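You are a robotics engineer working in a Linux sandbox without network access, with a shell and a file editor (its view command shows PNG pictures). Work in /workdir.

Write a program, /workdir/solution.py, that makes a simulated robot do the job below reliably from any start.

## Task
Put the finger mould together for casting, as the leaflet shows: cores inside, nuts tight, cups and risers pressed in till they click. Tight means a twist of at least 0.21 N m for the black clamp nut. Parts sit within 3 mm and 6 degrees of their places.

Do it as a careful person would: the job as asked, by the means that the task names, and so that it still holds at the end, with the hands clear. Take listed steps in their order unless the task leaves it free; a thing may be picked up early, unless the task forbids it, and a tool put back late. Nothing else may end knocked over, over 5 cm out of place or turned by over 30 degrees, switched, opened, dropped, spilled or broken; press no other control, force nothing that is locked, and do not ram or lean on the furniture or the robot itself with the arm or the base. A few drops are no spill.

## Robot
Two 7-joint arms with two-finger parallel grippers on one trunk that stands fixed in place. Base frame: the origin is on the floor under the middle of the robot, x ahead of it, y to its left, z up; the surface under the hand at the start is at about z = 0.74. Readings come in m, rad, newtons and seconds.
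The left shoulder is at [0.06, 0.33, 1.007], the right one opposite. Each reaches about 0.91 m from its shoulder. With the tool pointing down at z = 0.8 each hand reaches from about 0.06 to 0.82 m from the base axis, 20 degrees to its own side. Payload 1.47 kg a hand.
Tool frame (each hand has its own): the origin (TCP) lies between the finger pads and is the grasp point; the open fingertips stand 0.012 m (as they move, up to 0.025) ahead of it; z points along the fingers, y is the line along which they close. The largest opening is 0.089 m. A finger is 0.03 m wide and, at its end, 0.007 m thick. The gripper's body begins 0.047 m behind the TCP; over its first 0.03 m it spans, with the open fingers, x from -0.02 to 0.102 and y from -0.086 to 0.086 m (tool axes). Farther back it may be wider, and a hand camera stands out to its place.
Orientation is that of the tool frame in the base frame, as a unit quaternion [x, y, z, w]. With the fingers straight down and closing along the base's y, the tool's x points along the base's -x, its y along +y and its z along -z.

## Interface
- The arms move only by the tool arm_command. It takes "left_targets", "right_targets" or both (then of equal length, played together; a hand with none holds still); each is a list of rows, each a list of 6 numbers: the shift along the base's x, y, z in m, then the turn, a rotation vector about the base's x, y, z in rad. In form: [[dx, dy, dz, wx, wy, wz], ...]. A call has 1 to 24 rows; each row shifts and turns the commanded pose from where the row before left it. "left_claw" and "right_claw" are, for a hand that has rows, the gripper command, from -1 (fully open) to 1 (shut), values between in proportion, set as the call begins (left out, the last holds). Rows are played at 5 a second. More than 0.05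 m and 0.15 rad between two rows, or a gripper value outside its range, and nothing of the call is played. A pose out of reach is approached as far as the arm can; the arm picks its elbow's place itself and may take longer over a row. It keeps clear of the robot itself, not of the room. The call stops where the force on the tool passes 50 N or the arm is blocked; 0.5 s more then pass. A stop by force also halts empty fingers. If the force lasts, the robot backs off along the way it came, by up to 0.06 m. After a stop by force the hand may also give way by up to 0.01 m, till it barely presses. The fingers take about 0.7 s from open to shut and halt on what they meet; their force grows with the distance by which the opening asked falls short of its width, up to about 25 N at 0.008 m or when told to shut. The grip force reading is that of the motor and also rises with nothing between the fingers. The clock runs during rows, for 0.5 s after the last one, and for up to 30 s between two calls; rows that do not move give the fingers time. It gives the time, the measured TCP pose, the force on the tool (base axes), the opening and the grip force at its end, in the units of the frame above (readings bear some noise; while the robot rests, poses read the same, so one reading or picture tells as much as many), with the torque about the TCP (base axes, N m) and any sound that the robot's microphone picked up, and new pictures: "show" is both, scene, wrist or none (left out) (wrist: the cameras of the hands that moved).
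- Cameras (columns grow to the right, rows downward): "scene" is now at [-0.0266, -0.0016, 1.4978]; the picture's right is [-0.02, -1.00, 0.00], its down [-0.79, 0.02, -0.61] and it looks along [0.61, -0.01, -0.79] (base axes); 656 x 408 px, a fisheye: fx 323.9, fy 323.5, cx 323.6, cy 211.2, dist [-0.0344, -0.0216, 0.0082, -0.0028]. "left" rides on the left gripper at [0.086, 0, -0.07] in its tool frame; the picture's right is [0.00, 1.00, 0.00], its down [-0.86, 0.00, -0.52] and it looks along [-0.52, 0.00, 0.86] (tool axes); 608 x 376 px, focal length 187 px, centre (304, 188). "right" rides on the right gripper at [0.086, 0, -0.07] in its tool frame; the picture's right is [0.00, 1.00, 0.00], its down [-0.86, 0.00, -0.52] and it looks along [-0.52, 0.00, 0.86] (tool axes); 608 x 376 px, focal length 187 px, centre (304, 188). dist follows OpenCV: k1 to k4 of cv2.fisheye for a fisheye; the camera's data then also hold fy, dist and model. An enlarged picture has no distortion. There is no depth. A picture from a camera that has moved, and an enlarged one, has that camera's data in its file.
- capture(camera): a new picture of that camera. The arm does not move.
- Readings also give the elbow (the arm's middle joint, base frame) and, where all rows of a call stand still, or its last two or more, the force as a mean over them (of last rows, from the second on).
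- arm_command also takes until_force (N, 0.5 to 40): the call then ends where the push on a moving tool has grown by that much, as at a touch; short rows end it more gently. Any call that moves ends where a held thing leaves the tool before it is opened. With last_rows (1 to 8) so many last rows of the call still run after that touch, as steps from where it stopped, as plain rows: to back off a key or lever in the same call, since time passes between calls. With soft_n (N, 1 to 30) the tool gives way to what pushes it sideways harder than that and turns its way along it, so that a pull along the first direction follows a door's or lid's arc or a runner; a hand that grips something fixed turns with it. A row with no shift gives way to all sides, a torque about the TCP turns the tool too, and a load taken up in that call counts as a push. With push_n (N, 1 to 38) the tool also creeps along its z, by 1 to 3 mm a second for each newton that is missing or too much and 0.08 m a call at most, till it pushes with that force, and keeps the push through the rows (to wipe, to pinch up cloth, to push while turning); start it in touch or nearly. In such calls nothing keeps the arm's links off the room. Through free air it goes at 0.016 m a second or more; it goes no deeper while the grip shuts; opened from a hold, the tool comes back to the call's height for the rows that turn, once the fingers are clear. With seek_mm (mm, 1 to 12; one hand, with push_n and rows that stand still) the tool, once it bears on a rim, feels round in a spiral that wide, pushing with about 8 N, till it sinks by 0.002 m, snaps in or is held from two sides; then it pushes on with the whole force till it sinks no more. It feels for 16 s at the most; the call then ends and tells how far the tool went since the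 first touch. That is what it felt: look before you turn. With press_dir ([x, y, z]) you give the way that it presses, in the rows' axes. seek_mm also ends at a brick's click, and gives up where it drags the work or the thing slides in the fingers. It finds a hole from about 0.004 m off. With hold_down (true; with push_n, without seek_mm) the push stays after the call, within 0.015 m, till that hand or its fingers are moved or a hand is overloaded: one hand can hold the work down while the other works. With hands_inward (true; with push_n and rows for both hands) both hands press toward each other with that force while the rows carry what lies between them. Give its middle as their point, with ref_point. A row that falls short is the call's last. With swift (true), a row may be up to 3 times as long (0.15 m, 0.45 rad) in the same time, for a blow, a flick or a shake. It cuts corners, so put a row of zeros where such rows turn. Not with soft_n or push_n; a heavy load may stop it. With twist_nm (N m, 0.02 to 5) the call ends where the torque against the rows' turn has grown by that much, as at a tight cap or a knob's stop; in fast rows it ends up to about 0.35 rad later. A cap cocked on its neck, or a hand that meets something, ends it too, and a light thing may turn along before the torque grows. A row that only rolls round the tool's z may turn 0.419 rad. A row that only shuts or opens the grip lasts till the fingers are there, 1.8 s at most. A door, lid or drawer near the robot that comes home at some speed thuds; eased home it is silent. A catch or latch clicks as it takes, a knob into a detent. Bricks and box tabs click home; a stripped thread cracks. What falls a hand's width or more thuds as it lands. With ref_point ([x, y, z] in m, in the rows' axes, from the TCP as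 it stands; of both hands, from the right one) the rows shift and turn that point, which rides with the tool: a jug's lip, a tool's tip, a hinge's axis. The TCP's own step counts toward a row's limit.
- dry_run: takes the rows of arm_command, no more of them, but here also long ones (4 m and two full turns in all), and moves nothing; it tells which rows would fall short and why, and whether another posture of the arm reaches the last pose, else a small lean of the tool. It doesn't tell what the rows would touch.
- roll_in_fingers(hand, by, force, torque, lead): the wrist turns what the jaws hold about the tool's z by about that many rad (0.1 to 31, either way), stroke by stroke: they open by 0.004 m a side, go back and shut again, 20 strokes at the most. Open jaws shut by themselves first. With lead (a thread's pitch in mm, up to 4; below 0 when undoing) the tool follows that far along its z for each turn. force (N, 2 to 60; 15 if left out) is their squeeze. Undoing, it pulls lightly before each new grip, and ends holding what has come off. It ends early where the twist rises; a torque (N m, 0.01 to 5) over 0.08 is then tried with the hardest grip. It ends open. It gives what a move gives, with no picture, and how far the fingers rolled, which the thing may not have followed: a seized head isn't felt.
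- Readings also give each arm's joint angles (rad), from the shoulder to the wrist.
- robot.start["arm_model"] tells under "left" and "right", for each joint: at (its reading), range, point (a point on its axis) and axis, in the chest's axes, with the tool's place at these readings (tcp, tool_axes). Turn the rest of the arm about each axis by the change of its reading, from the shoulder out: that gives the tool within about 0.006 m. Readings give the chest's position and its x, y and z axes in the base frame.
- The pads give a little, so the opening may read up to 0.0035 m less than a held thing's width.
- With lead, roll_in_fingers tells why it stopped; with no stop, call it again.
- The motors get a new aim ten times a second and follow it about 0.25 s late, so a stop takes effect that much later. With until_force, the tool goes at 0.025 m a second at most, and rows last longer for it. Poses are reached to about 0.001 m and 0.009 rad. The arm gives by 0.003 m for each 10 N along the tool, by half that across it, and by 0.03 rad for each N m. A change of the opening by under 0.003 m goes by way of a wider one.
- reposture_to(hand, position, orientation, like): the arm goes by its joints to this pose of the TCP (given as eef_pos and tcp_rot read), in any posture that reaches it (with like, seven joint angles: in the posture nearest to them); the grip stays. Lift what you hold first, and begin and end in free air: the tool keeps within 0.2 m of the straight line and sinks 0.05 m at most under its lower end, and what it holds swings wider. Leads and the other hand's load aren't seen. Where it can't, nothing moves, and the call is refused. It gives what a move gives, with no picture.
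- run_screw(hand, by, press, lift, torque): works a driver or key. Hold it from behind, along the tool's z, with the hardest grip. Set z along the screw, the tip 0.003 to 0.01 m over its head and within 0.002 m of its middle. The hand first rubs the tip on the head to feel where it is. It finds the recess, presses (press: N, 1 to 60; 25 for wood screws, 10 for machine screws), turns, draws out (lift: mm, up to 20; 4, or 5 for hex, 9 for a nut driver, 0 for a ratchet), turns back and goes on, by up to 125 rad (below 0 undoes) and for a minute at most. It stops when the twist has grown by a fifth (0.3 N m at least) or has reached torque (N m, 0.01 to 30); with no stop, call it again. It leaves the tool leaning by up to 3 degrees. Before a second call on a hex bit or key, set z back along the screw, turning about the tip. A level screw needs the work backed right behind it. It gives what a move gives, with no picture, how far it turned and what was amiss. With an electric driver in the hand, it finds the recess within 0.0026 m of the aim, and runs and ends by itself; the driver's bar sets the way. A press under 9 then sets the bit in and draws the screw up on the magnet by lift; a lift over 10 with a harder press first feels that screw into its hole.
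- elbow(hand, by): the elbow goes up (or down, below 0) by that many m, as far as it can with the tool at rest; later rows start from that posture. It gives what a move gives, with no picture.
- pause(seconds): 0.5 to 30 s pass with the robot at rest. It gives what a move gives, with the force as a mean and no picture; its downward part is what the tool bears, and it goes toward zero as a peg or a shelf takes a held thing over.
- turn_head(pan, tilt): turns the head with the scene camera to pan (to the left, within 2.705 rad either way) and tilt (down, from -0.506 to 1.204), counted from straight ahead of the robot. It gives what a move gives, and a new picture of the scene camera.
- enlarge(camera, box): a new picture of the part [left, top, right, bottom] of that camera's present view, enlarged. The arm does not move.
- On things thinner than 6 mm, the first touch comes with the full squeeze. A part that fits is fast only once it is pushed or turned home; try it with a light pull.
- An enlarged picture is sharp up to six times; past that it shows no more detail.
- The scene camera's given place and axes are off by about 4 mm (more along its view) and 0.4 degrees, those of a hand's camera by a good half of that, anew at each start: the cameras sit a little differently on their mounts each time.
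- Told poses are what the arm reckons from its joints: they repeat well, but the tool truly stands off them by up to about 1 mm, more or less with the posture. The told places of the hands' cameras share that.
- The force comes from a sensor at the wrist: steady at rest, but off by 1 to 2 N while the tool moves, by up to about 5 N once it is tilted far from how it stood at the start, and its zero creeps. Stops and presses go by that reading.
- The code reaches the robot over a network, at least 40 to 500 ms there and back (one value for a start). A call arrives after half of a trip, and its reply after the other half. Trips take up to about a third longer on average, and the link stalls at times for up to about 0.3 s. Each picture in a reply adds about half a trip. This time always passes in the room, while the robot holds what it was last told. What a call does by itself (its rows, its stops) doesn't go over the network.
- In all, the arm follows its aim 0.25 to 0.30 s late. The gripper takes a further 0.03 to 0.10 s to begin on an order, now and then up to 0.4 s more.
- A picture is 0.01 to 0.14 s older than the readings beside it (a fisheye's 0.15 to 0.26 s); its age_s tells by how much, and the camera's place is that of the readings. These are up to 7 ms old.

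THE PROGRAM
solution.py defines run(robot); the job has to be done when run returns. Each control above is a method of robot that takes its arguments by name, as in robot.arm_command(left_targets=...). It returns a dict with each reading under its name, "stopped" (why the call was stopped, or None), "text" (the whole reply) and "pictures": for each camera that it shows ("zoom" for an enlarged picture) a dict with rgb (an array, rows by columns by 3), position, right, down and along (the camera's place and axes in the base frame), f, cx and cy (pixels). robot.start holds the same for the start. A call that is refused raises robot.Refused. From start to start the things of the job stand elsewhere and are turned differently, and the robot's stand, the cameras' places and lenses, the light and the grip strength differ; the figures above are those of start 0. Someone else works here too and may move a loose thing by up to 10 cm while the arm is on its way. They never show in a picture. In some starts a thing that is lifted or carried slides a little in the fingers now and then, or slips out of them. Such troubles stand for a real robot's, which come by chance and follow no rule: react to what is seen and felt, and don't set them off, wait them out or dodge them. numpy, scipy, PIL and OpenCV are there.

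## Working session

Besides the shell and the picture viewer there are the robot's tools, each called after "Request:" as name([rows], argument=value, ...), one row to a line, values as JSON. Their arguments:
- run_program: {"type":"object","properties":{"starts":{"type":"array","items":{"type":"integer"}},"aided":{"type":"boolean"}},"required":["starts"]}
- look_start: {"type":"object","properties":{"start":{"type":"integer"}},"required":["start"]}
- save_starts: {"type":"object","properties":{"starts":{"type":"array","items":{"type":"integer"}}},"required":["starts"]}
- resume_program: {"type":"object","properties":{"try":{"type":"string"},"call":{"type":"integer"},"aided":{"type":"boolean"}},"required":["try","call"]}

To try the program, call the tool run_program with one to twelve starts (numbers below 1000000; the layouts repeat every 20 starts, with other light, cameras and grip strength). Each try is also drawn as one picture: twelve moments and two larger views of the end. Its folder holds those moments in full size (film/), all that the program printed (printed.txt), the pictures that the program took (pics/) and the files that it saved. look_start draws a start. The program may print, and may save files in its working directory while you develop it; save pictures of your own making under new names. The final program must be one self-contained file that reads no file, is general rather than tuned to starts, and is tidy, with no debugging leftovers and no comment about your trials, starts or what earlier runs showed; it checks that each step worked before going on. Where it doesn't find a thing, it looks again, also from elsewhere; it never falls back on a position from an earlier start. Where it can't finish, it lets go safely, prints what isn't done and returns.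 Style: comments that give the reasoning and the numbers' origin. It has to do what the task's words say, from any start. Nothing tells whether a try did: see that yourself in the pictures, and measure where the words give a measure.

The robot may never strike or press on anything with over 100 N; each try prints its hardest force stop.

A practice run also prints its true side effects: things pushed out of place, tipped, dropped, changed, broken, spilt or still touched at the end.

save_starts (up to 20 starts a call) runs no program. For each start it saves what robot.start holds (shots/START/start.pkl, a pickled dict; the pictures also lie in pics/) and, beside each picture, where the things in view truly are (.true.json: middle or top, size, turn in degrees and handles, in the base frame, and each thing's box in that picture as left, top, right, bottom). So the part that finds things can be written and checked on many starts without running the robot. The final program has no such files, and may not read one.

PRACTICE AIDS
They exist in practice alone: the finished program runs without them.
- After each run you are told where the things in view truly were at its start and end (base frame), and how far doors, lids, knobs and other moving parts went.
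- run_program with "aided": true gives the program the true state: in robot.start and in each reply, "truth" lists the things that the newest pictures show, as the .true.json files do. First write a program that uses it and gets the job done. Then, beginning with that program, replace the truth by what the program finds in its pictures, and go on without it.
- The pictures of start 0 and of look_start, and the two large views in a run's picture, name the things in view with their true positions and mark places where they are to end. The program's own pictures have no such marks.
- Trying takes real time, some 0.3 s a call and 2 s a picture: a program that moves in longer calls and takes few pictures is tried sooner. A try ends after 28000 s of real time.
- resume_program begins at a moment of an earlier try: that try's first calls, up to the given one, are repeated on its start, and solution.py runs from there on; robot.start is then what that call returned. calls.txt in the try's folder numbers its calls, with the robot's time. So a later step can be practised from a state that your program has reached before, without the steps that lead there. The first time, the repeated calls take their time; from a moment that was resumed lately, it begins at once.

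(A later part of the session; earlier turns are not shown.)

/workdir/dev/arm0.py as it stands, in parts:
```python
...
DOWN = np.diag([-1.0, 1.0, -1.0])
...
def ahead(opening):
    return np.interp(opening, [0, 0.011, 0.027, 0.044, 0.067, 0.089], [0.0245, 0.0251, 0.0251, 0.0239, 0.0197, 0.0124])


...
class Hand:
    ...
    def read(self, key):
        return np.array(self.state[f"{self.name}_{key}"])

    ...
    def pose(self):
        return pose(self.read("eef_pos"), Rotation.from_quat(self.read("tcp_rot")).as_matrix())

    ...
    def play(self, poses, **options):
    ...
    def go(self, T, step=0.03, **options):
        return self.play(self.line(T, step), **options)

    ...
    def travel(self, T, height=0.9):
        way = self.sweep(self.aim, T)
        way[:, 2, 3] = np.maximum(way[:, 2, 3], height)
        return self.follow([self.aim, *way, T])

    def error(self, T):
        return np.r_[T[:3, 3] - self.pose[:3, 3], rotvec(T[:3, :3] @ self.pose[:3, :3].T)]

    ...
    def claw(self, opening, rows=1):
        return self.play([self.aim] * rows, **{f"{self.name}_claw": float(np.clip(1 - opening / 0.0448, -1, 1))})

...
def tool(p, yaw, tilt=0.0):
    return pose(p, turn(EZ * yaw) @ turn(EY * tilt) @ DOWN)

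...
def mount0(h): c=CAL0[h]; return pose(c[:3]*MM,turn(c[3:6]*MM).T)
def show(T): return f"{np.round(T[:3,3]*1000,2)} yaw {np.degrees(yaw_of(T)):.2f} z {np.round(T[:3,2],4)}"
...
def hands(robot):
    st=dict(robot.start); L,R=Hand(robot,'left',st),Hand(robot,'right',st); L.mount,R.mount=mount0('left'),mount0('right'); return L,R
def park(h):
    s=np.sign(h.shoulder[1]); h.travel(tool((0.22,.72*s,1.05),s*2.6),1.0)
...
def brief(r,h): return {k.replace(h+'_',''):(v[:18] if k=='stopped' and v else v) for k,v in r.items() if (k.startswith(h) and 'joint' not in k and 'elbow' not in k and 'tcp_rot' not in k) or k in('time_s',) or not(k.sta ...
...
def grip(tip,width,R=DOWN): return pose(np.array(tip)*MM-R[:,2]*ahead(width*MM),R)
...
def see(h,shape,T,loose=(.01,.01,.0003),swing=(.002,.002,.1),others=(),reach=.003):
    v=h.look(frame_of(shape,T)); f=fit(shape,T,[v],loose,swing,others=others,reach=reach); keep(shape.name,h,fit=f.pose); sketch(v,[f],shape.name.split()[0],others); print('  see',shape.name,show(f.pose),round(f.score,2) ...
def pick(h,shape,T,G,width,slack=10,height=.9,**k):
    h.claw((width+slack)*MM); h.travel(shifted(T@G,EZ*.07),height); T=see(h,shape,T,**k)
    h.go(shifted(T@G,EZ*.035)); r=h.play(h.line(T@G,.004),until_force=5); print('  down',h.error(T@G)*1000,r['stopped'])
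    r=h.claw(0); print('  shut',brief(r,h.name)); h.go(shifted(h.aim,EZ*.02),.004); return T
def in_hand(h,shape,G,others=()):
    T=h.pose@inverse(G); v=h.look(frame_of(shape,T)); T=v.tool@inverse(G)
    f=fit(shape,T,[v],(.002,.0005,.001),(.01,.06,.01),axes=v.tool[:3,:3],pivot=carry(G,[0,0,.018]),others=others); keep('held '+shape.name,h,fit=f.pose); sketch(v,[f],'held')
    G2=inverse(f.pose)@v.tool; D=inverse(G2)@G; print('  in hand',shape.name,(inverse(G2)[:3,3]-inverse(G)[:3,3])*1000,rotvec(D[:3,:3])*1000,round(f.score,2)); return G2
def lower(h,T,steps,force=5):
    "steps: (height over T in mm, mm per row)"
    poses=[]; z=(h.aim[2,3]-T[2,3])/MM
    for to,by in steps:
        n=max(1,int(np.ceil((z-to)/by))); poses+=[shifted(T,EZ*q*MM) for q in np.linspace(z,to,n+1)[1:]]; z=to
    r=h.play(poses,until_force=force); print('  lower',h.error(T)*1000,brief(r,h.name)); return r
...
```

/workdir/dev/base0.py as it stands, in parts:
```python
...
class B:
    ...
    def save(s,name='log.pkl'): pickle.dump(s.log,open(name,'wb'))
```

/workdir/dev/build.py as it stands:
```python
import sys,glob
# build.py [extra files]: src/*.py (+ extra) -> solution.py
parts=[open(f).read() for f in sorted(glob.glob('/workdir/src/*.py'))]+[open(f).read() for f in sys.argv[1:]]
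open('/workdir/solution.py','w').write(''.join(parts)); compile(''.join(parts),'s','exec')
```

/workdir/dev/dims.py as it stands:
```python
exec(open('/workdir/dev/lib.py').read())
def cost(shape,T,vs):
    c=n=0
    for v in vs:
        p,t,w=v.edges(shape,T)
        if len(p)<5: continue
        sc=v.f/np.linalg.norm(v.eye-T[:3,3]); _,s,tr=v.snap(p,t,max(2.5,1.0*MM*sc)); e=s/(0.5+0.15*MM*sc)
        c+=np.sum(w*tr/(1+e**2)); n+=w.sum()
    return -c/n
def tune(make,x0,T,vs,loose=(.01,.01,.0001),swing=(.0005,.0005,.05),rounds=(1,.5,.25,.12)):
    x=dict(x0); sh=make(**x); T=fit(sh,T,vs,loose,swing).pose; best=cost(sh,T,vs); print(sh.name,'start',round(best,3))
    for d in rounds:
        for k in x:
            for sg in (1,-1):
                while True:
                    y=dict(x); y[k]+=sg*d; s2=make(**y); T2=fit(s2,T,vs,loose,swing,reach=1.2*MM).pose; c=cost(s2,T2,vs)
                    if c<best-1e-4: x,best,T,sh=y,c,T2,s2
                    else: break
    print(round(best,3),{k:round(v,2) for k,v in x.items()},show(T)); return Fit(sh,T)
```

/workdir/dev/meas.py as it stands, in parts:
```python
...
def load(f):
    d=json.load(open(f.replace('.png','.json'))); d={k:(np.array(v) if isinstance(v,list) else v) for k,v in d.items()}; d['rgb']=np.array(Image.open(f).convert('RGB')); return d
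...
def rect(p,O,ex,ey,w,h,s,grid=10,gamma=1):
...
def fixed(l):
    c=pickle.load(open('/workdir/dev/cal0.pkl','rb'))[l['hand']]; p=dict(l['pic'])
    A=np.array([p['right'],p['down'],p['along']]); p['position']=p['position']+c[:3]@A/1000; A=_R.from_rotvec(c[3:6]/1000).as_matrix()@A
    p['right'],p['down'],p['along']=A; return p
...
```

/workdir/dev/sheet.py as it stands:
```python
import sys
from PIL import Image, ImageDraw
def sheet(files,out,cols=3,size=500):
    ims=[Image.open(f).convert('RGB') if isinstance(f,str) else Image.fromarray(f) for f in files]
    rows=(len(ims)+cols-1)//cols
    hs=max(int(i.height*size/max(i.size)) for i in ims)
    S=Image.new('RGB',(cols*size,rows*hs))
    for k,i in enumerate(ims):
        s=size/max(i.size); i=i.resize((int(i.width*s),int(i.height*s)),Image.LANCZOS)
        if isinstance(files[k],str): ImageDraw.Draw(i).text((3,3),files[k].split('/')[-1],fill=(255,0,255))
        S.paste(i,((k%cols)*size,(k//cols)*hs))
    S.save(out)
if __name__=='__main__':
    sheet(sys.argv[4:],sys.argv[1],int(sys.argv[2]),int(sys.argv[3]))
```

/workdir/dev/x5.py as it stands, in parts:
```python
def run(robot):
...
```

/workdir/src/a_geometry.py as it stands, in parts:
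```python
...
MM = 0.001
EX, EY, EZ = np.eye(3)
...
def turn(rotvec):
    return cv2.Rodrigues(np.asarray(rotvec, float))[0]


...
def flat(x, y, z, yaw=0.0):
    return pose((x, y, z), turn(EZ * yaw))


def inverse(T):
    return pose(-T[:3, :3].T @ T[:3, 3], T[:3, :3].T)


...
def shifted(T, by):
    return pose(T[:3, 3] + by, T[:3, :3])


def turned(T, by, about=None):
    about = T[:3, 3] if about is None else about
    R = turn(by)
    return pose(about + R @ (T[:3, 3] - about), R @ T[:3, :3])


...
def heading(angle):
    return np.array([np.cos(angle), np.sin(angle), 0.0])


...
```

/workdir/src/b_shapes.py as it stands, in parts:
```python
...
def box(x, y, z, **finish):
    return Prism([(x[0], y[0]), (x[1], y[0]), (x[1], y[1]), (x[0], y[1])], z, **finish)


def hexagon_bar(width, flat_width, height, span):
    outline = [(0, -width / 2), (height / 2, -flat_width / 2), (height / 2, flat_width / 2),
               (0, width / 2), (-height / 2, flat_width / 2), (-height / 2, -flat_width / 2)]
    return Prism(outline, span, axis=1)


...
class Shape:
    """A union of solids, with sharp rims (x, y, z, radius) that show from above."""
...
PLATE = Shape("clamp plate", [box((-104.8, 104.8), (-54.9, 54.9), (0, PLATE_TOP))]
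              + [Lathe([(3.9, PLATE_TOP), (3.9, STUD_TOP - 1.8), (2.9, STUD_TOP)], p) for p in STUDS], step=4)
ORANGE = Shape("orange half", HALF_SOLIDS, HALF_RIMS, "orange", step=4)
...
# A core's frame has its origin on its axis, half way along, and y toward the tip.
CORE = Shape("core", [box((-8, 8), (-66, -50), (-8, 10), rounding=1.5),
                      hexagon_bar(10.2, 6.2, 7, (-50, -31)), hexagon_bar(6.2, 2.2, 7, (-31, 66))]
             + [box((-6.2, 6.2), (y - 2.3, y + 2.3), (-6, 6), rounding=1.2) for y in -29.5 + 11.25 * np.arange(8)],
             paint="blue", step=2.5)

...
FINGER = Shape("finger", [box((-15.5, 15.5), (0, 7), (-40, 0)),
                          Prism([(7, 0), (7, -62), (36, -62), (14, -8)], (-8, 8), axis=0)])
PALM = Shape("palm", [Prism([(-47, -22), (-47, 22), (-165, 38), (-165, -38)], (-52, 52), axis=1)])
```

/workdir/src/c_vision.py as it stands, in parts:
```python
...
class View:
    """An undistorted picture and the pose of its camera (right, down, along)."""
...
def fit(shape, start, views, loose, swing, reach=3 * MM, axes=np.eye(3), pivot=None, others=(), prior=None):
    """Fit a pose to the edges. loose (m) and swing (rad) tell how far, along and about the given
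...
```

```bash
cd /workdir; python dev/build.py dev/arm0.py dev/x4.py; python - <<'E'
exec(open('/workdir/dev/lib.py').read())
import meas
L=[l for l in pickle.load(open('runs/010_start0/log.pkl','rb')) if l['tag']=='side']
C=L[0]['C']; p=meas.fixed(L[0]); q=meas.fixed(L[1]); r=meas.fixed(L[2])
a=meas.rect(p,C[:3,3],C[:3,1],C[:3,2],150,34,9,5,.7)
b=cv2.resize(L[1]['pic']['rgb'],(675,417),interpolation=cv2.INTER_CUBIC); c=cv2.resize(L[3]['pic']['rgb'],(675,417),interpolation=cv2.INTER_CUBIC)
d=cv2.resize(L[2]['pic']['rgb'][110:270],(1350,355),interpolation=cv2.INTER_CUBIC)
Image.fromarray(np.vstack([a,np.hstack([b,c]),d])).save('pics/a.png')
E
```

```text
(no output)
```

View /workdir/pics/a.png

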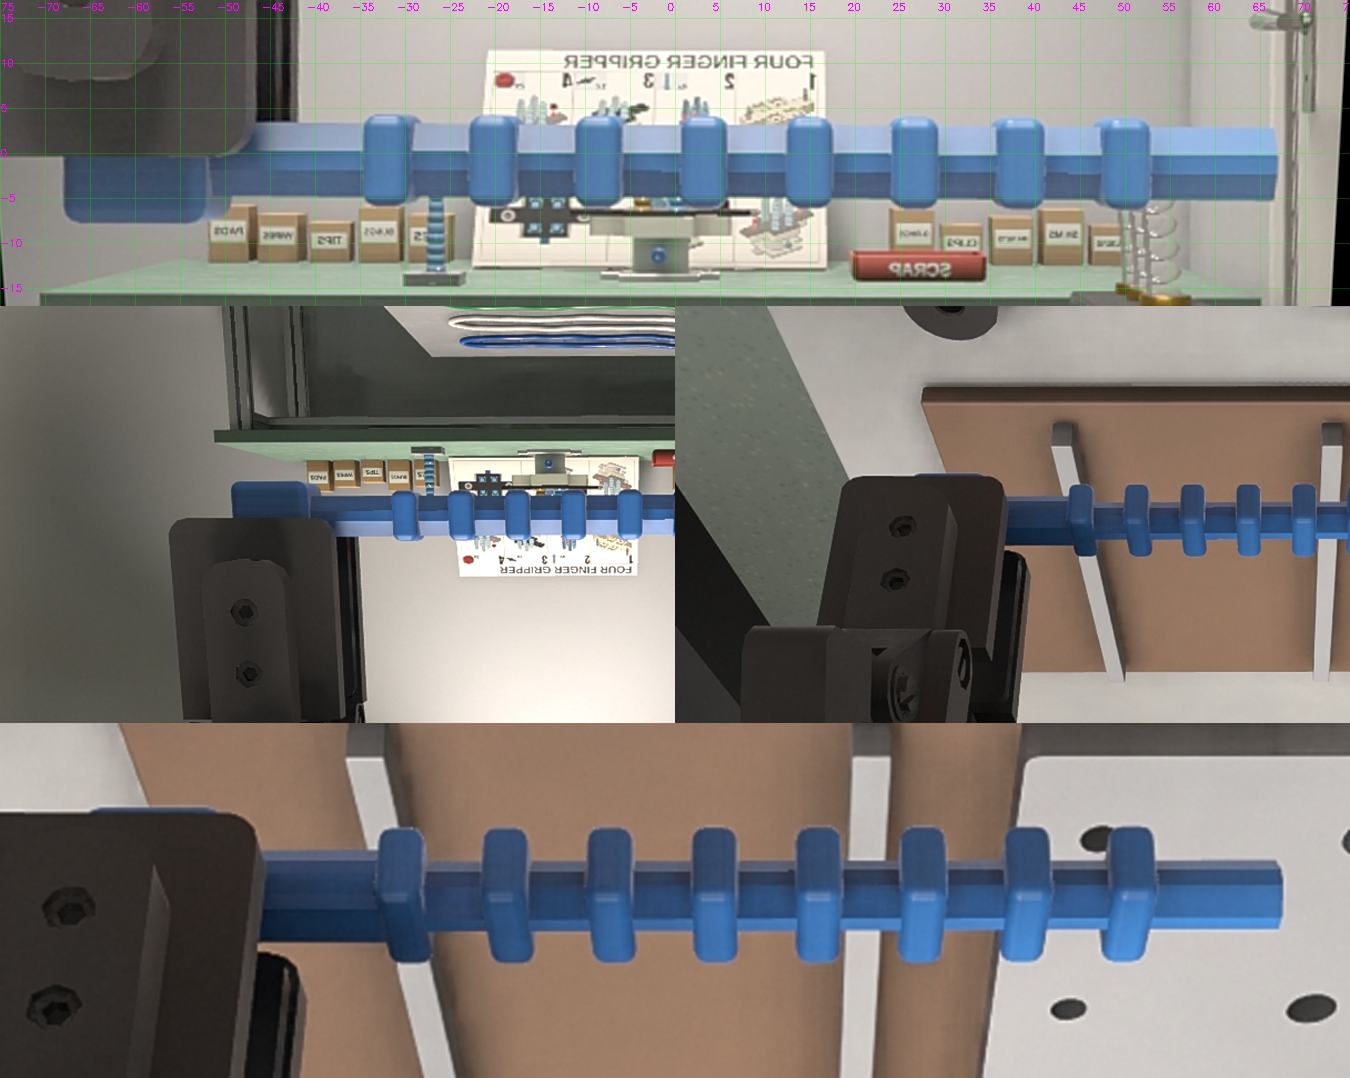

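Request:
resume_program(try="009_start0", call=107)

```text
start 0: the program ran to its end; ended at 293 s after 52 calls; force stops 0; side effects: none; picture: runs/011_start0/film.png
truly, at the start (base frame, m): clamp plate middle [0.525, 0.005, 0.773], turned -90.0 degrees; orange mould half middle [0.381, 0.246, 0.748], turned -97.0 degrees; grey mould half middle [0.551, 0.273, 0.748], turned -96.0 degrees; finger core middle [0.418, -0.299, 0.767], turned -88.0 degrees; finger core middle [0.456, -0.224, 0.766], turned -121.0 degrees; finger core middle [0.481, -0.402, 0.748], turned -158.0 degrees; steel dowel middle [0.415, 0.109, 0.758], turned 147.0 degrees; clamp washer middle [0.428, -0.046, 0.744], turned -143.0 degrees; steel dowel middle [0.316, 0.081, 0.758], turned -54.0 degrees; clamp washer middle [0.527, -0.405, 0.744], turned -173.0 degrees; pouring cup middle [0.553, -0.126, 0.751], turned -167.0 degrees; vent riser middle [0.601, 0.14, 0.761], turned 0.0 degrees; pouring cup middle [0.637, 0.0, 0.758], turned -18.0 degrees; vent riser middle [0.651, -0.242, 0.761], turned -28.0 degrees; pouring cup middle [0.545, -0.352, 0.752], turned -34.0 degrees; vent riser middle [0.6, -0.12, 0.746], turned -11.0 degrees
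truly, at the end (base frame, m): clamp plate middle [0.525, 0.005, 0.773], turned -90.0 degrees; orange mould half middle [0.525, 0.006, 0.758], turned -90.0 degrees; grey mould half middle [0.525, 0.005, 0.782], turned -90.0 degrees; steel dowel middle [0.567, 0.062, 0.768], turned 145.0 degrees; clamp washer middle [0.525, 0.089, 0.794], turned -142.0 degrees; clamp washer middle [0.527, -0.405, 0.744], turned -173.0 degrees; pouring cup middle [0.553, -0.126, 0.751], turned -167.0 degrees; vent riser middle [0.601, 0.14, 0.761], turned 0.0 degrees; pouring cup middle [0.637, 0.0, 0.758], turned -18.0 degrees; pouring cup middle [0.55, -0.355, 0.752], turned -38.0 degrees; black clamp nut middle [0.393, 0.116, 0.75], turned 90.0 degrees; black clamp nut middle [0.351, -0.089, 0.75], turned 36.0 degrees; dowel block middle [0.342, 0.005, 0.748], turned -90.0 degrees; mould leaflet middle [0.782, 0.068, 0.873], turned -92.0 degrees; mould parts board middle [0.47, -0.24, 0.75], turned -90.0 degrees
_force: 0.0
right
{'stopped': 'the jaws are shut,', 'time_s': 284.7, 'eef_pos': [0.5284, 0.0894, 0.8304], 'contact_force': [0.1, -0.3, 0.3], 'mean force': [0.12, -0.14, 0.27], 'moment': [0.03, 0.02, 0.01], 'opening': 0.0, 'gripper_force': 20.0, 'fingers rolled': 0.0, 'strokes': 0}
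 left q [ 0.358  0.389  0.117  1.937 -0.024  0.864 -2.651] model [-0.033  0.862 -2.692  0.468] err [0. 0. 0. 0. 0. 0.] t 284.7 the jaws are shut, and hold nothing
time_s: 287.7
left_eef_pos: [0.5284, 0.0894, 0.8304]
left_tcp_rot: [-0.003, 1.0, -0.001, -0.026]
left_contact_force: [0.2, -0.1, 0.1]
left_mean force: [0.13, -0.11, 0.22]
left_moment: [0.0, 0.02, 0.01]
left_opening: 0.0
left_gripper_force: 20.5
left_joint angles: [0.358, 0.389, 0.117, 1.937, -0.024, 0.864, -2.651]
left_elbow: [0.2071, 0.268, 1.2581]
right_eef_pos: [0.2198, -0.7204, 1.0499]
right_tcp_rot: [0.963, 0.271, -0.001, 0.003]
right_contact_force: [-0.3, 0.1, -0.4]
right_mean force: [-0.01, 0.03, -0.52]
right_moment: [0.0, -0.04, 0.0]
right_opening: 0.0221
right_gripper_force: 0.0
right
{'stopped': 'the jaws are shut,', 'time_s': 287.7, 'eef_pos': [0.5284, 0.0894, 0.8304], 'contact_force': [0.2, -0.1, 0.1], 'mean force': [0.13, -0.11, 0.22], 'moment': [0.0, 0.02, 0.01], 'opening': 0.0, 'gripper_force': 20.5, 'fingers rolled': 0.0, 'strokes': 0}
 left q [ 0.358  0.389  0.117  1.937 -0.024  0.864 -2.651] model [-0.033  0.862 -2.692  0.468] err [0. 0. 0. 0. 0. 0.] t 287.7 the jaws are shut, and hold nothing
time_s: 290.8
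left_eef_pos: [0.5284, 0.0894, 0.8304]
left_tcp_rot: [-0.003, 1.0, -0.001, -0.026]
left_contact_force: [0.2, -0.1, 0.1]
left_mean force: [0.13, -0.11, 0.19]
left_moment: [0.01, 0.04, 0.01]
left_opening: 0.0
left_gripper_force: 20.5
left_joint angles: [0.358, 0.389, 0.117, 1.937, -0.024, 0.864, -2.651]
left_elbow: [0.2071, 0.268, 1.2581]
right_eef_pos: [0.2198, -0.7204, 1.0499]
right_tcp_rot: [0.963, 0.271, -0.001, 0.003]
right_contact_force: [-0.1, 0.1, -0.5]
right_mean force: [0.0, 0.15, -0.57]
right_moment: [-0.02, -0.01, 0.0]
right_opening: 0.0221
right_gripper_force: 0.1
righ
{'stopped': 'the jaws are shut,', 'time_s': 290.8, 'eef_pos': [0.5284, 0.0894, 0.8304], 'contact_force': [0.2, -0.1, 0.1], 'mean force': [0.13, -0.11, 0.19], 'moment': [0.01, 0.04, 0.01], 'opening': 0.0, 'gripper_force': 20.5, 'fingers rolled': 0.0, 'strokes': 0}
 left q [ 0.358  0.389  0.117  1.937 -0.024  0.864 -2.651] model [-0.033  0.862 -2.692  0.468] err [0. 0. 0. 0. 0. 0.] t 290.8 the jaws are shut, and hold nothing
```

```bash
cd /workdir; head -22 runs/011_start0/printed.txt | cut -c1-240; python dev/sheet.py pics/a.png 4 400 $(ls runs/011_start0/v*.jpg | head -12)
```

```text
  see grey half [551.45 273.46 740.11] yaw -95.91 z [-0. -0.  1.] 0.95
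  down [ 0.409  0.206 -0.349 -1.101  1.485  1.496] None
  shut {'stopped': None, 'time_s': 212.5, 'eef_pos': [0.5598, 0.358, 0.767], 'contact_force': [0.5, 0.4, 0.1], 'mean force': [0.13, -0.09, 0.38], 'moment': [-0.13, 0.16, -0.04], 'opening': 0.038, 'gripper_force': 25.0}
  in hand grey half [ 0.609  0.469 -0.078] [-2.22   4.513 -2.046] 0.96
  hover [ 0.812 -0.41  -0.367  1.689 -2.213  2.314]
  lower [  0.412   0.19  -24.267   1.686  -2.219   5.143] {'stopped': None, 'time_s': 223.2, 'eef_pos': [0.5253, 0.0918, 0.8169], 'contact_force': [-1.4, 0.4, 2.3], 'moment': [0.15, 0.0, -0.02], 'opening': 0.038, 'gripper_force': 25.3}
  lower [  0.412   0.29  -24.267   1.689  -2.213   2.314] {'stopped': 'stopped in row 6 (', 'time_s': 225.4, 'eef_pos': [0.5253, 0.0917, 0.8169], 'contact_force': [-0.2, -0.3, 0.9], 'moment': [0.11, 0.01, -0.02], 'opening': 0.038, 'gripper_
  see grey half [524.62   6.36 773.26] yaw -89.87 z [ 0.039 -0.001  0.999] 0.96
  see washer [428.16 -45.41 739.97] yaw 0.00 z [0. 0. 1.] 0.96
  down [ 0.261  0.394  0.1   -6.022  2.099 -3.998] None
  shut {'stopped': None, 'time_s': 242.6, 'eef_pos': [0.4279, -0.0458, 0.7666], 'contact_force': [-0.2, -0.3, 0.0], 'mean force': [-0.04, -0.21, 0.1], 'moment': [0.03, -0.03, 0.02], 'opening': 0.0277, 'gripper_force': 24.9}
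  in hand washer [-0.905  0.82  -0.16 ] [ 0.228  8.08  -0.003] 0.96
  see grey half [525.76   7.26 765.99] yaw -89.68 z [ 0.039 -0.001  0.999] 0.28
  hover [-0.157  0.102  0.027 -0.907  5.087  3.652]
  lower [ 0.043  0.902 -7.273 -0.907  5.087  3.652] {'stopped': 'stopped in row 18 ', 'time_s': 254.3, 'eef_pos': [0.5258, 0.0885, 0.8157], 'contact_force': [0.1, -0.2, 0.8], 'moment': [0.02, 0.08, 0.02], 'opening': 0.0277, 'gripper_force':
  see nut [424.97  46.85 740.  ] yaw -0.00 z [0. 0. 1.] 0.09
  down [-0.33   0.246 -0.312 -2.007  2.005  1.999] None
  shut {'stopped': None, 'time_s': 268.6, 'eef_pos': [0.4254, 0.0466, 0.7735], 'contact_force': [0.1, -0.3, 0.1], 'mean force': [0.13, -0.17, 0.01], 'moment': [0.03, 0.03, 0.01], 'opening': 0.0, 'gripper_force': 20.8}
  in hand nut [-0.746  0.241 -0.072] [ -0.516 -14.315  -0.031] 0.13
  see grey half [526.88   7.29 765.98] yaw -89.69 z [ 0.039 -0.001  0.999] 0.3
  hover [-0.594  0.524 -0.262  2.087  1.616 -2.563]
  lower [ 0.006  0.624 -6.862  2.141  1.616 -0.564] {'stopped': None, 'time_s': 279.2, 'eef_pos': [0.5284, 0.0894, 0.8304], 'contact_force': [-0.3, 0.2, 2.7], 'moment': [0.01, 0.06, 0.01], 'opening': 0.0, 'gripper_force': 19.9}
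```

View /workdir/pics/a.png

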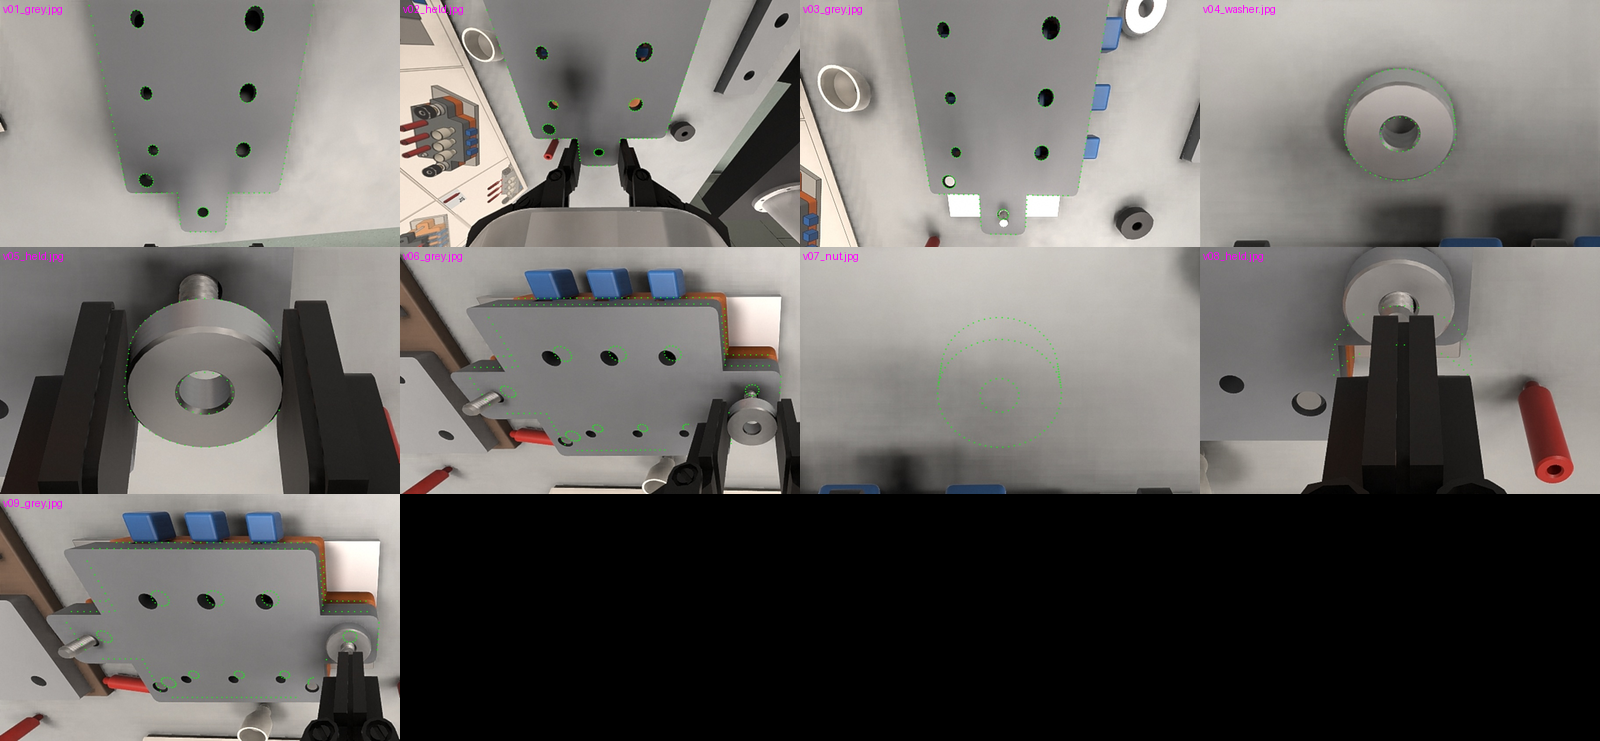

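```bash
cd /workdir
python - <<'E'
s=open('/workdir/src/b_shapes.py').read()
i=s.index('CORE = Shape'); j=s.index('paint="blue"')
s=s[:i]+'''CORE = Shape("core", [box((-8, 8), (-66, -50), (-6.5, 11.5), rounding=1.5),
                      hexagon_bar(10.2, 6.2, 7.8, (-50, -31)), hexagon_bar(6.2, 2.2, 7.8, (-31, 66))]
             + [box((-6.2, 6.2), (y - 2.6, y + 2.6), (-5, 5), rounding=1.2) for y in -29.5 + 11.25 * np.arange(8)],
             '''+s[j:]
open('/workdir/src/b_shapes.py','w').write(s)
E
cat > /tmp/t1.py <<'E'
exec(open('/workdir/dev/dims.py').read()); exec(open('/workdir/dev/arm0.py').read())
def V(l):
    view=View(l['pic'],mount0(l['hand'])); o=l['opening']; tip=pose((0,o/2,ahead(o))); T=l['T']
    view.blinds=[(FINGER,T@tip),(FINGER,T@flat(0,0,0,np.pi)@tip),(PALM,T)]; return view
A=pickle.load(open('runs/009_start0/log.pkl','rb')); B=pickle.load(open('runs/010_start0/log.pkl','rb'))
def make(hw=8,h0=-66,h1=-50,hb=-6.5,ht=11.5,hr=1.5,nw=10.2,nf=6.2,sh=7.8,sw=6.2,sf=2.2,rw=6.2,rl=2.6,rh=5,rr=1.2,r0=-29.5,r7=49.25,tip=66):
    return Shape("core", [box((-hw, hw), (h0, h1), (hb, ht), rounding=hr), hexagon_bar(nw, nf, sh, (h1, -31)), hexagon_bar(sw, sf, sh, (-31, tip))]
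             + [box((-rw, rw), (y - rl, y + rl), (-rh, rh), rounding=rr) for y in np.linspace(r0,r7,8)],paint="blue", step=2.5)
sets=[([V(A[i])],A[i]['fit']) for i in (13,17,21,14)]
S=[l for l in B if l['tag']=='side']; vs=[View(l['pic'],mount0('left')) for l in S]; G=grip((0,-60.5,0),16,turn(EZ*np.pi/2)@DOWN); T=S[0]['C']@G
for v in vs: v.blinds=[(FINGER,T@pose((0,.008,.025))),(FINGER,T@flat(0,0,0,np.pi)@pose((0,.008,.025)))]
sets+=[(vs[:2],S[0]['C']),(vs[2:],S[0]['C'])]
x=dict(hw=8,h0=-66,h1=-50,hb=-6.5,ht=11.5,nw=10.2,nf=6.2,sh=7.8,sw=6.2,sf=2.2,rw=6.2,rl=2.6,rh=5,rr=1.2,r0=-29.5,r7=49.25)
def total(x,Ts):
    sh=make(**x); Ts=[fit(sh,T,v,.003,.05,reach=1.5*MM).pose for (v,_),T in zip(sets,Ts)]; return np.mean([cost(sh,T,v) for (v,_),T in zip(sets,Ts)]),Ts
best,Ts=total(x,[T for _,T in sets]); best,Ts=total(x,Ts); print(best)
for d in (.5,.25):
    for k in x:
        for sg in (1,-1):
            while True:
                y=dict(x); y[k]+=sg*d; c,T2=total(y,Ts)
                if c<best-3e-4: x,best,Ts=y,c,T2
                else: break
    print(round(best,3),x)
for T in Ts: print(show(T))
E
timeout 550 python /tmp/t1.py
```

```text
-0.5834513002508678
-0.647 {'hw': 7.5, 'h0': -64.0, 'h1': -49.0, 'hb': -7.0, 'ht': 11.0, 'nw': 10.2, 'nf': 6.2, 'sh': 7.8, 'sw': 6.2, 'sf': 2.2, 'rw': 6.2, 'rl': 2.1, 'rh': 5, 'rr': 0.7, 'r0': -30.5, 'r7': 49.25}
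-0.658 {'hw': 7.5, 'h0': -64.25, 'h1': -49.25, 'hb': -7.0, 'ht': 11.75, 'nw': 10.2, 'nf': 6.2, 'sh': 7.8, 'sw': 6.2, 'sf': 2.2, 'rw': 6.2, 'rl': 2.1, 'rh': 4.75, 'rr': 0.7, 'r0': -30.5, 'r7': 49.25}
[ 418.56 -298.69  765.45] yaw -88.24 z [ 0.043 -0.01   0.999]
[ 456.42 -223.13  765.28] yaw -120.79 z [-0.115 -0.011  0.993]
[ 481.34 -401.9   746.56] yaw -157.35 z [ 0.014 -0.062  0.998]
[517.66   6.16 782.89] yaw -89.34 z [-0.039 -0.033  0.999]
[449.42   5.94 918.9 ] yaw -89.01 z [ 0.006 -0.047  0.999]
[449.07   2.75 920.3 ] yaw -89.56 z [-0.001 -0.029  1.   ]
```

```bash
cd /workdir && cat >> dev/arm0.py <<'E'
def where(h,name,near):
    r=h.robot.capture(camera='scene'); c=[t for t in r.get('truth',[]) if name in t['name']]
    h.travel(tool((*near,.88),0),.88); r=h.robot.capture(camera=h.name); c+=[t for t in r['truth'] if name in t['name']]
    return min(c,key=lambda t:np.hypot(t['centre'][0]-near[0],t['centre'][1]-near[1]))
def wiggle(h,T,radius=.8,yaw=0,turns=1,push=4):
    base=h.aim; n=8*turns
    poses=[turned(shifted(base,heading(2*np.pi*k/8)*radius*MM),EZ*yaw*np.sin(2*np.pi*k/5)) for k in range(n)]+[base]
    r=h.play(poses,push_n=push); h.aim=shifted(base,EZ*(h.pose[2,3]-base[2,3])); print('  wiggle',h.error(T)*1000,brief(r,h.name)); return r
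E
cat > dev/x6.py <<'E'
def run(robot):
    L,R=hands(robot); park(R)
    M=flat(.525,.005,.74,-np.pi/2)
    L.travel(tool((.45,.005,.93),0)); M=see(L,PLATE,M)
    for z in (56,):
        T=at(M,-83,0,0)@grip((0,0,z),8); L.claw(.022); L.travel(shifted(T,EZ*.03),.87); L.go(T,.005); r=L.claw(0); print('stud',z,r['left_opening']); L.claw(.022)
    T=shifted(T,-EZ*.02); L.go(T,.005); r=L.claw(0); print('shank',r['left_opening']); L.claw(.022); L.go(shifted(T,EZ*.06))
    L.travel(tool((.45,.005,.93),0)); M=see(L,PLATE,M)
    shape=ORANGE; G=grip((-85,0,2),38,turn(EZ*np.pi)@DOWN); pick(L,shape,flat(.381,.246,.74,np.radians(-97)),G,38,12)
    over=56
    for dx,dy,yaw in ((0,0,0),(0,1,0),(1,0,0),(0,0,.007),(-1,0,0),(0,-1,0),(0,2.5,0)):
        L.travel(shifted(at(M,0,0,10)@G,[-.14,0,(over+8)*MM]),.85); M=see(L,PLATE,M,others=[(shape,L.pose@inverse(G))])
        goal=at(M,0,0,10); L.go(shifted(goal@G,EZ*(over+6)*MM)); G=in_hand(L,shape,G)
        T=turned(at(goal,dx,dy,0)@G,EZ*yaw); print('OFFSET',dx,dy,yaw)
        L.go(shifted(T,EZ*(over+2)*MM))
        r=lower(L,T,[(over-5,1),(43,2),(34,1)],5)
        if r['stopped'] and L.error(T)[2]>-.05: wiggle(L,T,yaw=.004)
        elif r['stopped']:
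            r=L.play([L.aim]*2,push_n=6,seek_mm=4); L.aim=L.pose; print('  seek',L.error(T)*1000,brief(r,'left'),r['text'][:300])
        L.go(shifted(L.aim,EZ*(.8385-L.aim[2,3])),.004)
E
python dev/build.py dev/arm0.py dev/x6.py
```

```text
(no output)
```

Request:
run_program(starts=[0], aided=true)

```text
start 0: the program ran to its end; ended at 187 s after 79 calls; force stops 0; side effects: cast lower is still touched; picture: runs/012_start0/film.png
truly, at the start (base frame, m): clamp plate middle [0.525, 0.005, 0.773], turned -90.0 degrees; orange mould half middle [0.381, 0.246, 0.748], turned -97.0 degrees; grey mould half middle [0.551, 0.273, 0.748], turned -96.0 degrees; finger core middle [0.418, -0.299, 0.767], turned -88.0 degrees; finger core middle [0.456, -0.224, 0.766], turned -121.0 degrees; finger core middle [0.481, -0.402, 0.748], turned -158.0 degrees; steel dowel middle [0.415, 0.109, 0.758], turned 147.0 degrees; clamp washer middle [0.428, -0.046, 0.744], turned -143.0 degrees; steel dowel middle [0.316, 0.081, 0.758], turned -54.0 degrees; clamp washer middle [0.527, -0.405, 0.744], turned -173.0 degrees; pouring cup middle [0.553, -0.126, 0.751], turned -167.0 degrees; vent riser middle [0.601, 0.14, 0.761], turned 0.0 degrees; pouring cup middle [0.637, 0.0, 0.758], turned -18.0 degrees; vent riser middle [0.651, -0.242, 0.761], turned -28.0 degrees; pouring cup middle [0.545, -0.352, 0.752], turned -34.0 degrees; vent riser middle [0.6, -0.12, 0.746], turned -11.0 degrees
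truly, at the end (base frame, m): clamp plate middle [0.525, 0.005, 0.773], turned -90.0 degrees; orange mould half middle [0.514, 0.009, 0.79], turned -98.0 degrees; grey mould half middle [0.551, 0.273, 0.748], turned -96.0 degrees; finger core middle [0.418, -0.299, 0.767], turned -88.0 degrees; finger core middle [0.456, -0.224, 0.766], turned -121.0 degrees; finger core middle [0.481, -0.402, 0.748], turned -158.0 degrees; steel dowel middle [0.415, 0.109, 0.758], turned 147.0 degrees; clamp washer middle [0.43, -0.044, 0.744], turned -140.0 degrees; steel dowel middle [0.316, 0.081, 0.758], turned -54.0 degrees; clamp washer middle [0.527, -0.405, 0.744], turned -173.0 degrees; pouring cup middle [0.553, -0.126, 0.751], turned -167.0 degrees; vent riser middle [0.601, 0.14, 0.761], turned 0.0 degrees; pouring cup middle [0.637, 0.0, 0.758], turned -18.0 degrees; vent riser middle [0.651, -0.242, 0.761], turned -28.0 degrees; pouring cup middle [0.545, -0.352, 0.752], turned -34.0 degrees; vent riser middle [0.6, -0.12, 0.746], turned -11.0 degrees
ch': [0.0, -0.0011, -0.0158]} time_s: 151.4
left_eef_pos: [0.525, 0.094, 0.8174]
left_tcp_rot: [-0.674, 0.738, 0.003, 0.007]
left_contact_force: [0.9, -0.4, -1.9]
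left_mean force: [-1.02, -0.15, 1.19]
left_moment: [0.04, 0.0, -0.18]
left_opening: 0.0389
left_gripper_force: 24.8
left_joint angles: [0.487, 0.37, -0.014, 2.021, -0.
  see clamp plate [524.48   6.71 739.98] yaw -89.89 z [0.002 0.001 1.   ] 0.98
  in hand orange half [-0.026 -0.048  3.119] [  0.824 -32.095   0.377] 0.28
OFFSET 0 -1 0
  lower [  0.468   0.74  -58.999   4.964   0.866  17.662] {'stopped': 'stopped in row 5 (', 'time_s': 161.9, 'eef_pos': [0.5236, 0.0951, 0.8358], 'contact_force': [-2.9, 0.9, 0.9], 'moment': [-0.03, 0.18, -0.52], 'opening': 0.0399, 'gripper_force': 25.2}
  seek [ -0.032   0.54  -48.899  41.62   15.025  41.865] {'stopped': 'stopped in row 2 (', 'time_s': 169.7, 'eef_pos': [0.5241, 0.0953, 0.8257], 'contact_force': [0.5, 0.3, -0.2], 'mean force': [-2.34, -0.16, 3.75], 'moment': [-0.05, -0.01, -0.13], 'opening': 0.0399, 'gripper_force': 25.6, 'the left tool went since the first touch': [0.0008, 0.0001, -0.01]} time_s: 169.7
left_eef_pos: [0.5241, 0.0953, 0.8257]
left_tcp_rot: [-0.694, 0.72, -0.02, -0.005]
left_contact_force: [0.5, 0.3, -0.2]
left_mean force: [-2.34, -0.16, 3.75]
left_moment: [-0.05, -0.01, -0.13]
left_opening: 0.0399
left_gripper_force: 25.6
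left_joint angles: [0.424, 0.332, 0.038, 2.059,
  see clamp plate [524.77   6.83 740.  ] yaw -89.79 z [0.002 0.    1.   ] 0.91
  in hand orange half [-1.442 -0.364  6.475] [  1.046 -70.007  -2.564] 0.29
OFFSET 0 2.5 0
  lower [  0.2     0.294 -57.931 -14.035  -6.452   6.817] {'stopped': 'stopped in row 4 (', 'time_s': 179.7, 'eef_pos': [0.5274, 0.0963, 0.835], 'contact_force': [-1.9, 0.6, -0.7], 'moment': [-0.07, 0.04, -0.26], 'opening': 0.0399, 'gripper_force': 25.0}
  seek [  2.3    -3.206 -49.831  -5.554   5.102  13.551] {'stopped': 'stopped in row 2 (', 'time_s': 185.0, 'eef_pos': [0.5253, 0.0998, 0.8269], 'contact_force': [0.2, 0.2, 0.2], 'mean force': [-3.28, 1.26, 3.93], 'moment': [-0.02, 0.05, -0.02], 'opening': 0.0399, 'gripper_force': 24.4, 'the left tool went since the first touch': [-0.002, 0.0034, -0.008]} time_s: 185.0
left_eef_pos: [0.5253, 0.0998, 0.8269]
left_tcp_rot: [-0.703, 0.71, -0.024, -0.017]
left_contact_force: [0.2, 0.2, 0.2]
left_mean force: [-3.28, 1.26, 3.93]
left_moment: [-0.02, 0.05, -0.02]
left_opening: 0.0399
left_gripper_force: 24.4
left_joint angles: [0.367, 0.328, 0.082, 2.061, 0
```

```bash
cd /workdir; grep -v "^left_" runs/012_start0/printed.txt | sed -e "s/'eef_pos': \[[^]]*\], //; s/'time_s': [0-9.]*, //; s/, 'gripper_force': [0-9.]*//" | cut -c1-260 | head -42
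```

```text
  see clamp plate [525.28   6.33 739.98] yaw -89.84 z [-0.  0.  1.] 0.9
stud 56 0.0076
shank 0.0076
  see clamp plate [524.83   6.44 739.9 ] yaw -89.83 z [0. 0. 1.] 0.89
  see orange half [380.58 246.7  739.86] yaw -97.25 z [0. 0. 1.] 0.97
  down [-0.488 -1.179 -1.021 -2.829  0.268  0.777] None
  shut {'stopped': None, 'contact_force': [0.2, -0.4, -0.2], 'mean force': [0.13, -0.34, -0.05], 'moment': [0.2, 0.0, 0.0], 'opening': 0.038}
  see clamp plate [525.12   6.54 739.9 ] yaw -90.06 z [0.001 0.    1.   ] 0.91
  in hand orange half [ 1.723  0.616 -0.408] [-4.686  6.362 -0.367] 0.89
OFFSET 0 0 0
  lower [ -0.834  -1.294 -56.145   3.351  -3.96   -7.115] {'stopped': 'stopped in row 7 (', 'contact_force': [0.1, 0.0, -1.8], 'moment': [0.16, 0.02, 0.0], 'opening': 0.038}
  seek [ 1.266  0.206  0.055  4.765 -5.375 -7.116] {'stopped': 'stopped in row 2 (', 'contact_force': [0.7, -1.0, -1.6], 'mean force': [-0.05, -0.4, 0.93], 'moment': [0.21, -0.02, 0.0], 'opening': 0.038, 'the left tool went since the first touch': [-0.0031, -0
  see clamp plate [525.13   6.73 739.91] yaw -90.06 z [0.001 0.    1.   ] 0.89
  in hand orange half [ 0.134 -0.082 -0.074] [-0.926 -0.216 -2.477] 0.9
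OFFSET 0 1 0
  lower [ -0.623  -0.067 -56.347   0.09    0.936  -0.981] {'stopped': 'stopped in row 8 (', 'contact_force': [0.1, -0.1, -1.2], 'moment': [0.11, 0.03, -0.01], 'opening': 0.038}
  seek [ 2.177  1.133 -0.247  0.099 -4.698 -9.484] {'stopped': 'stopped in row 2 (', 'contact_force': [0.0, -0.2, 0.0], 'mean force': [-0.03, 0.01, 0.8], 'moment': [0.21, 0.01, 0.03], 'opening': 0.038, 'the left tool went since the first touch': [-0.0033, -0.0
  see clamp plate [524.98   6.61 739.91] yaw -90.06 z [0.001 0.001 1.   ] 0.9
  in hand orange half [ 0.031 -0.061 -0.182] [ 0.065  1.241 -1.155] 0.89
OFFSET 1 0 0
  lower [  0.281  -0.679 -40.338   5.383  -3.043  -4.962] {'stopped': 'stopped in row 18 ', 'contact_force': [0.0, 0.0, -1.7], 'moment': [0.16, 0.0, 0.01], 'opening': 0.038}
  wiggle [  0.381   0.221 -34.138   1.137  -1.627  -2.137] {'stopped': None, 'contact_force': [-0.1, 0.1, -1.6], 'moment': [0.13, -0.02, 0.01], 'opening': 0.038}
  see clamp plate [525.32   6.81 739.94] yaw -90.03 z [0.002 0.    1.   ] 0.93
  in hand orange half [ 0.05  -0.037 -0.096] [-0.115  1.01  -0.517] 0.9
OFFSET 0 0 0.007
  lower [  0.19   -0.162 -56.49   -0.387   1.465   4.859] {'stopped': 'stopped in row 6 (', 'contact_force': [0.0, 0.1, -1.4], 'moment': [0.13, 0.01, 0.0], 'opening': 0.038}
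  seek [ 1.79   0.838 -0.49   6.713 -8.395 -3.652] {'stopped': 'stopped in row 2 (', 'contact_force': [0.5, -0.1, -1.6], 'mean force': [-0.05, 0.16, 0.95], 'moment': [0.15, 0.06, 0.01], 'opening': 0.038, 'the left tool went since the first touch': [-0.0026, -0
  see clamp plate [525.13   6.86 739.96] yaw -90.04 z [0.001 0.001 1.   ] 0.93
  in hand orange half [ 2.38   0.783 -2.441] [-3.077 30.592  7.165] 0.39
OFFSET -1 0 0
  lower [  0.804   1.127 -56.495   8.583  -1.065  35.962] {'stopped': 'stopped in row 5 (', 'contact_force': [-0.7, 0.2, 0.2], 'moment': [0.07, 0.01, -0.22], 'opening': 0.0399}
  seek [  1.004   2.227 -40.895  23.895  -3.542  92.632] {'stopped': 'stopped in row 2 (', 'contact_force': [0.9, -0.4, -1.9], 'mean force': [-1.02, -0.15, 1.19], 'moment': [0.04, 0.0, -0.18], 'opening': 0.0389, 'the left tool went since the first touch': [0.0
  see clamp plate [524.48   6.71 739.98] yaw -89.89 z [0.002 0.001 1.   ] 0.98
  in hand orange half [-0.026 -0.048  3.119] [  0.824 -32.095   0.377] 0.28
OFFSET 0 -1 0
  lower [  0.468   0.74  -58.999   4.964   0.866  17.662] {'stopped': 'stopped in row 5 (', 'contact_force': [-2.9, 0.9, 0.9], 'moment': [-0.03, 0.18, -0.52], 'opening': 0.0399}
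  seek [ -0.032   0.54  -48.899  41.62   15.025  41.865] {'stopped': 'stopped in row 2 (', 'contact_force': [0.5, 0.3, -0.2], 'mean force': [-2.34, -0.16, 3.75], 'moment': [-0.05, -0.01, -0.13], 'opening': 0.0399, 'the left tool went since the first touch': [0
  see clamp plate [524.77   6.83 740.  ] yaw -89.79 z [0.002 0.    1.   ] 0.91
  in hand orange half [-1.442 -0.364  6.475] [  1.046 -70.007  -2.564] 0.29
OFFSET 0 2.5 0
  lower [  0.2     0.294 -57.931 -14.035  -6.452   6.817] {'stopped': 'stopped in row 4 (', 'contact_force': [-1.9, 0.6, -0.7], 'moment': [-0.07, 0.04, -0.26], 'opening': 0.0399}
  seek [  2.3    -3.206 -49.831  -5.554   5.102  13.551] {'stopped': 'stopped in row 2 (', 'contact_force': [0.2, 0.2, 0.2], 'mean force': [-3.28, 1.26, 3.93], 'moment': [-0.02, 0.05, -0.02], 'opening': 0.0399, 'the left tool went since the first touch': [-0.0
```

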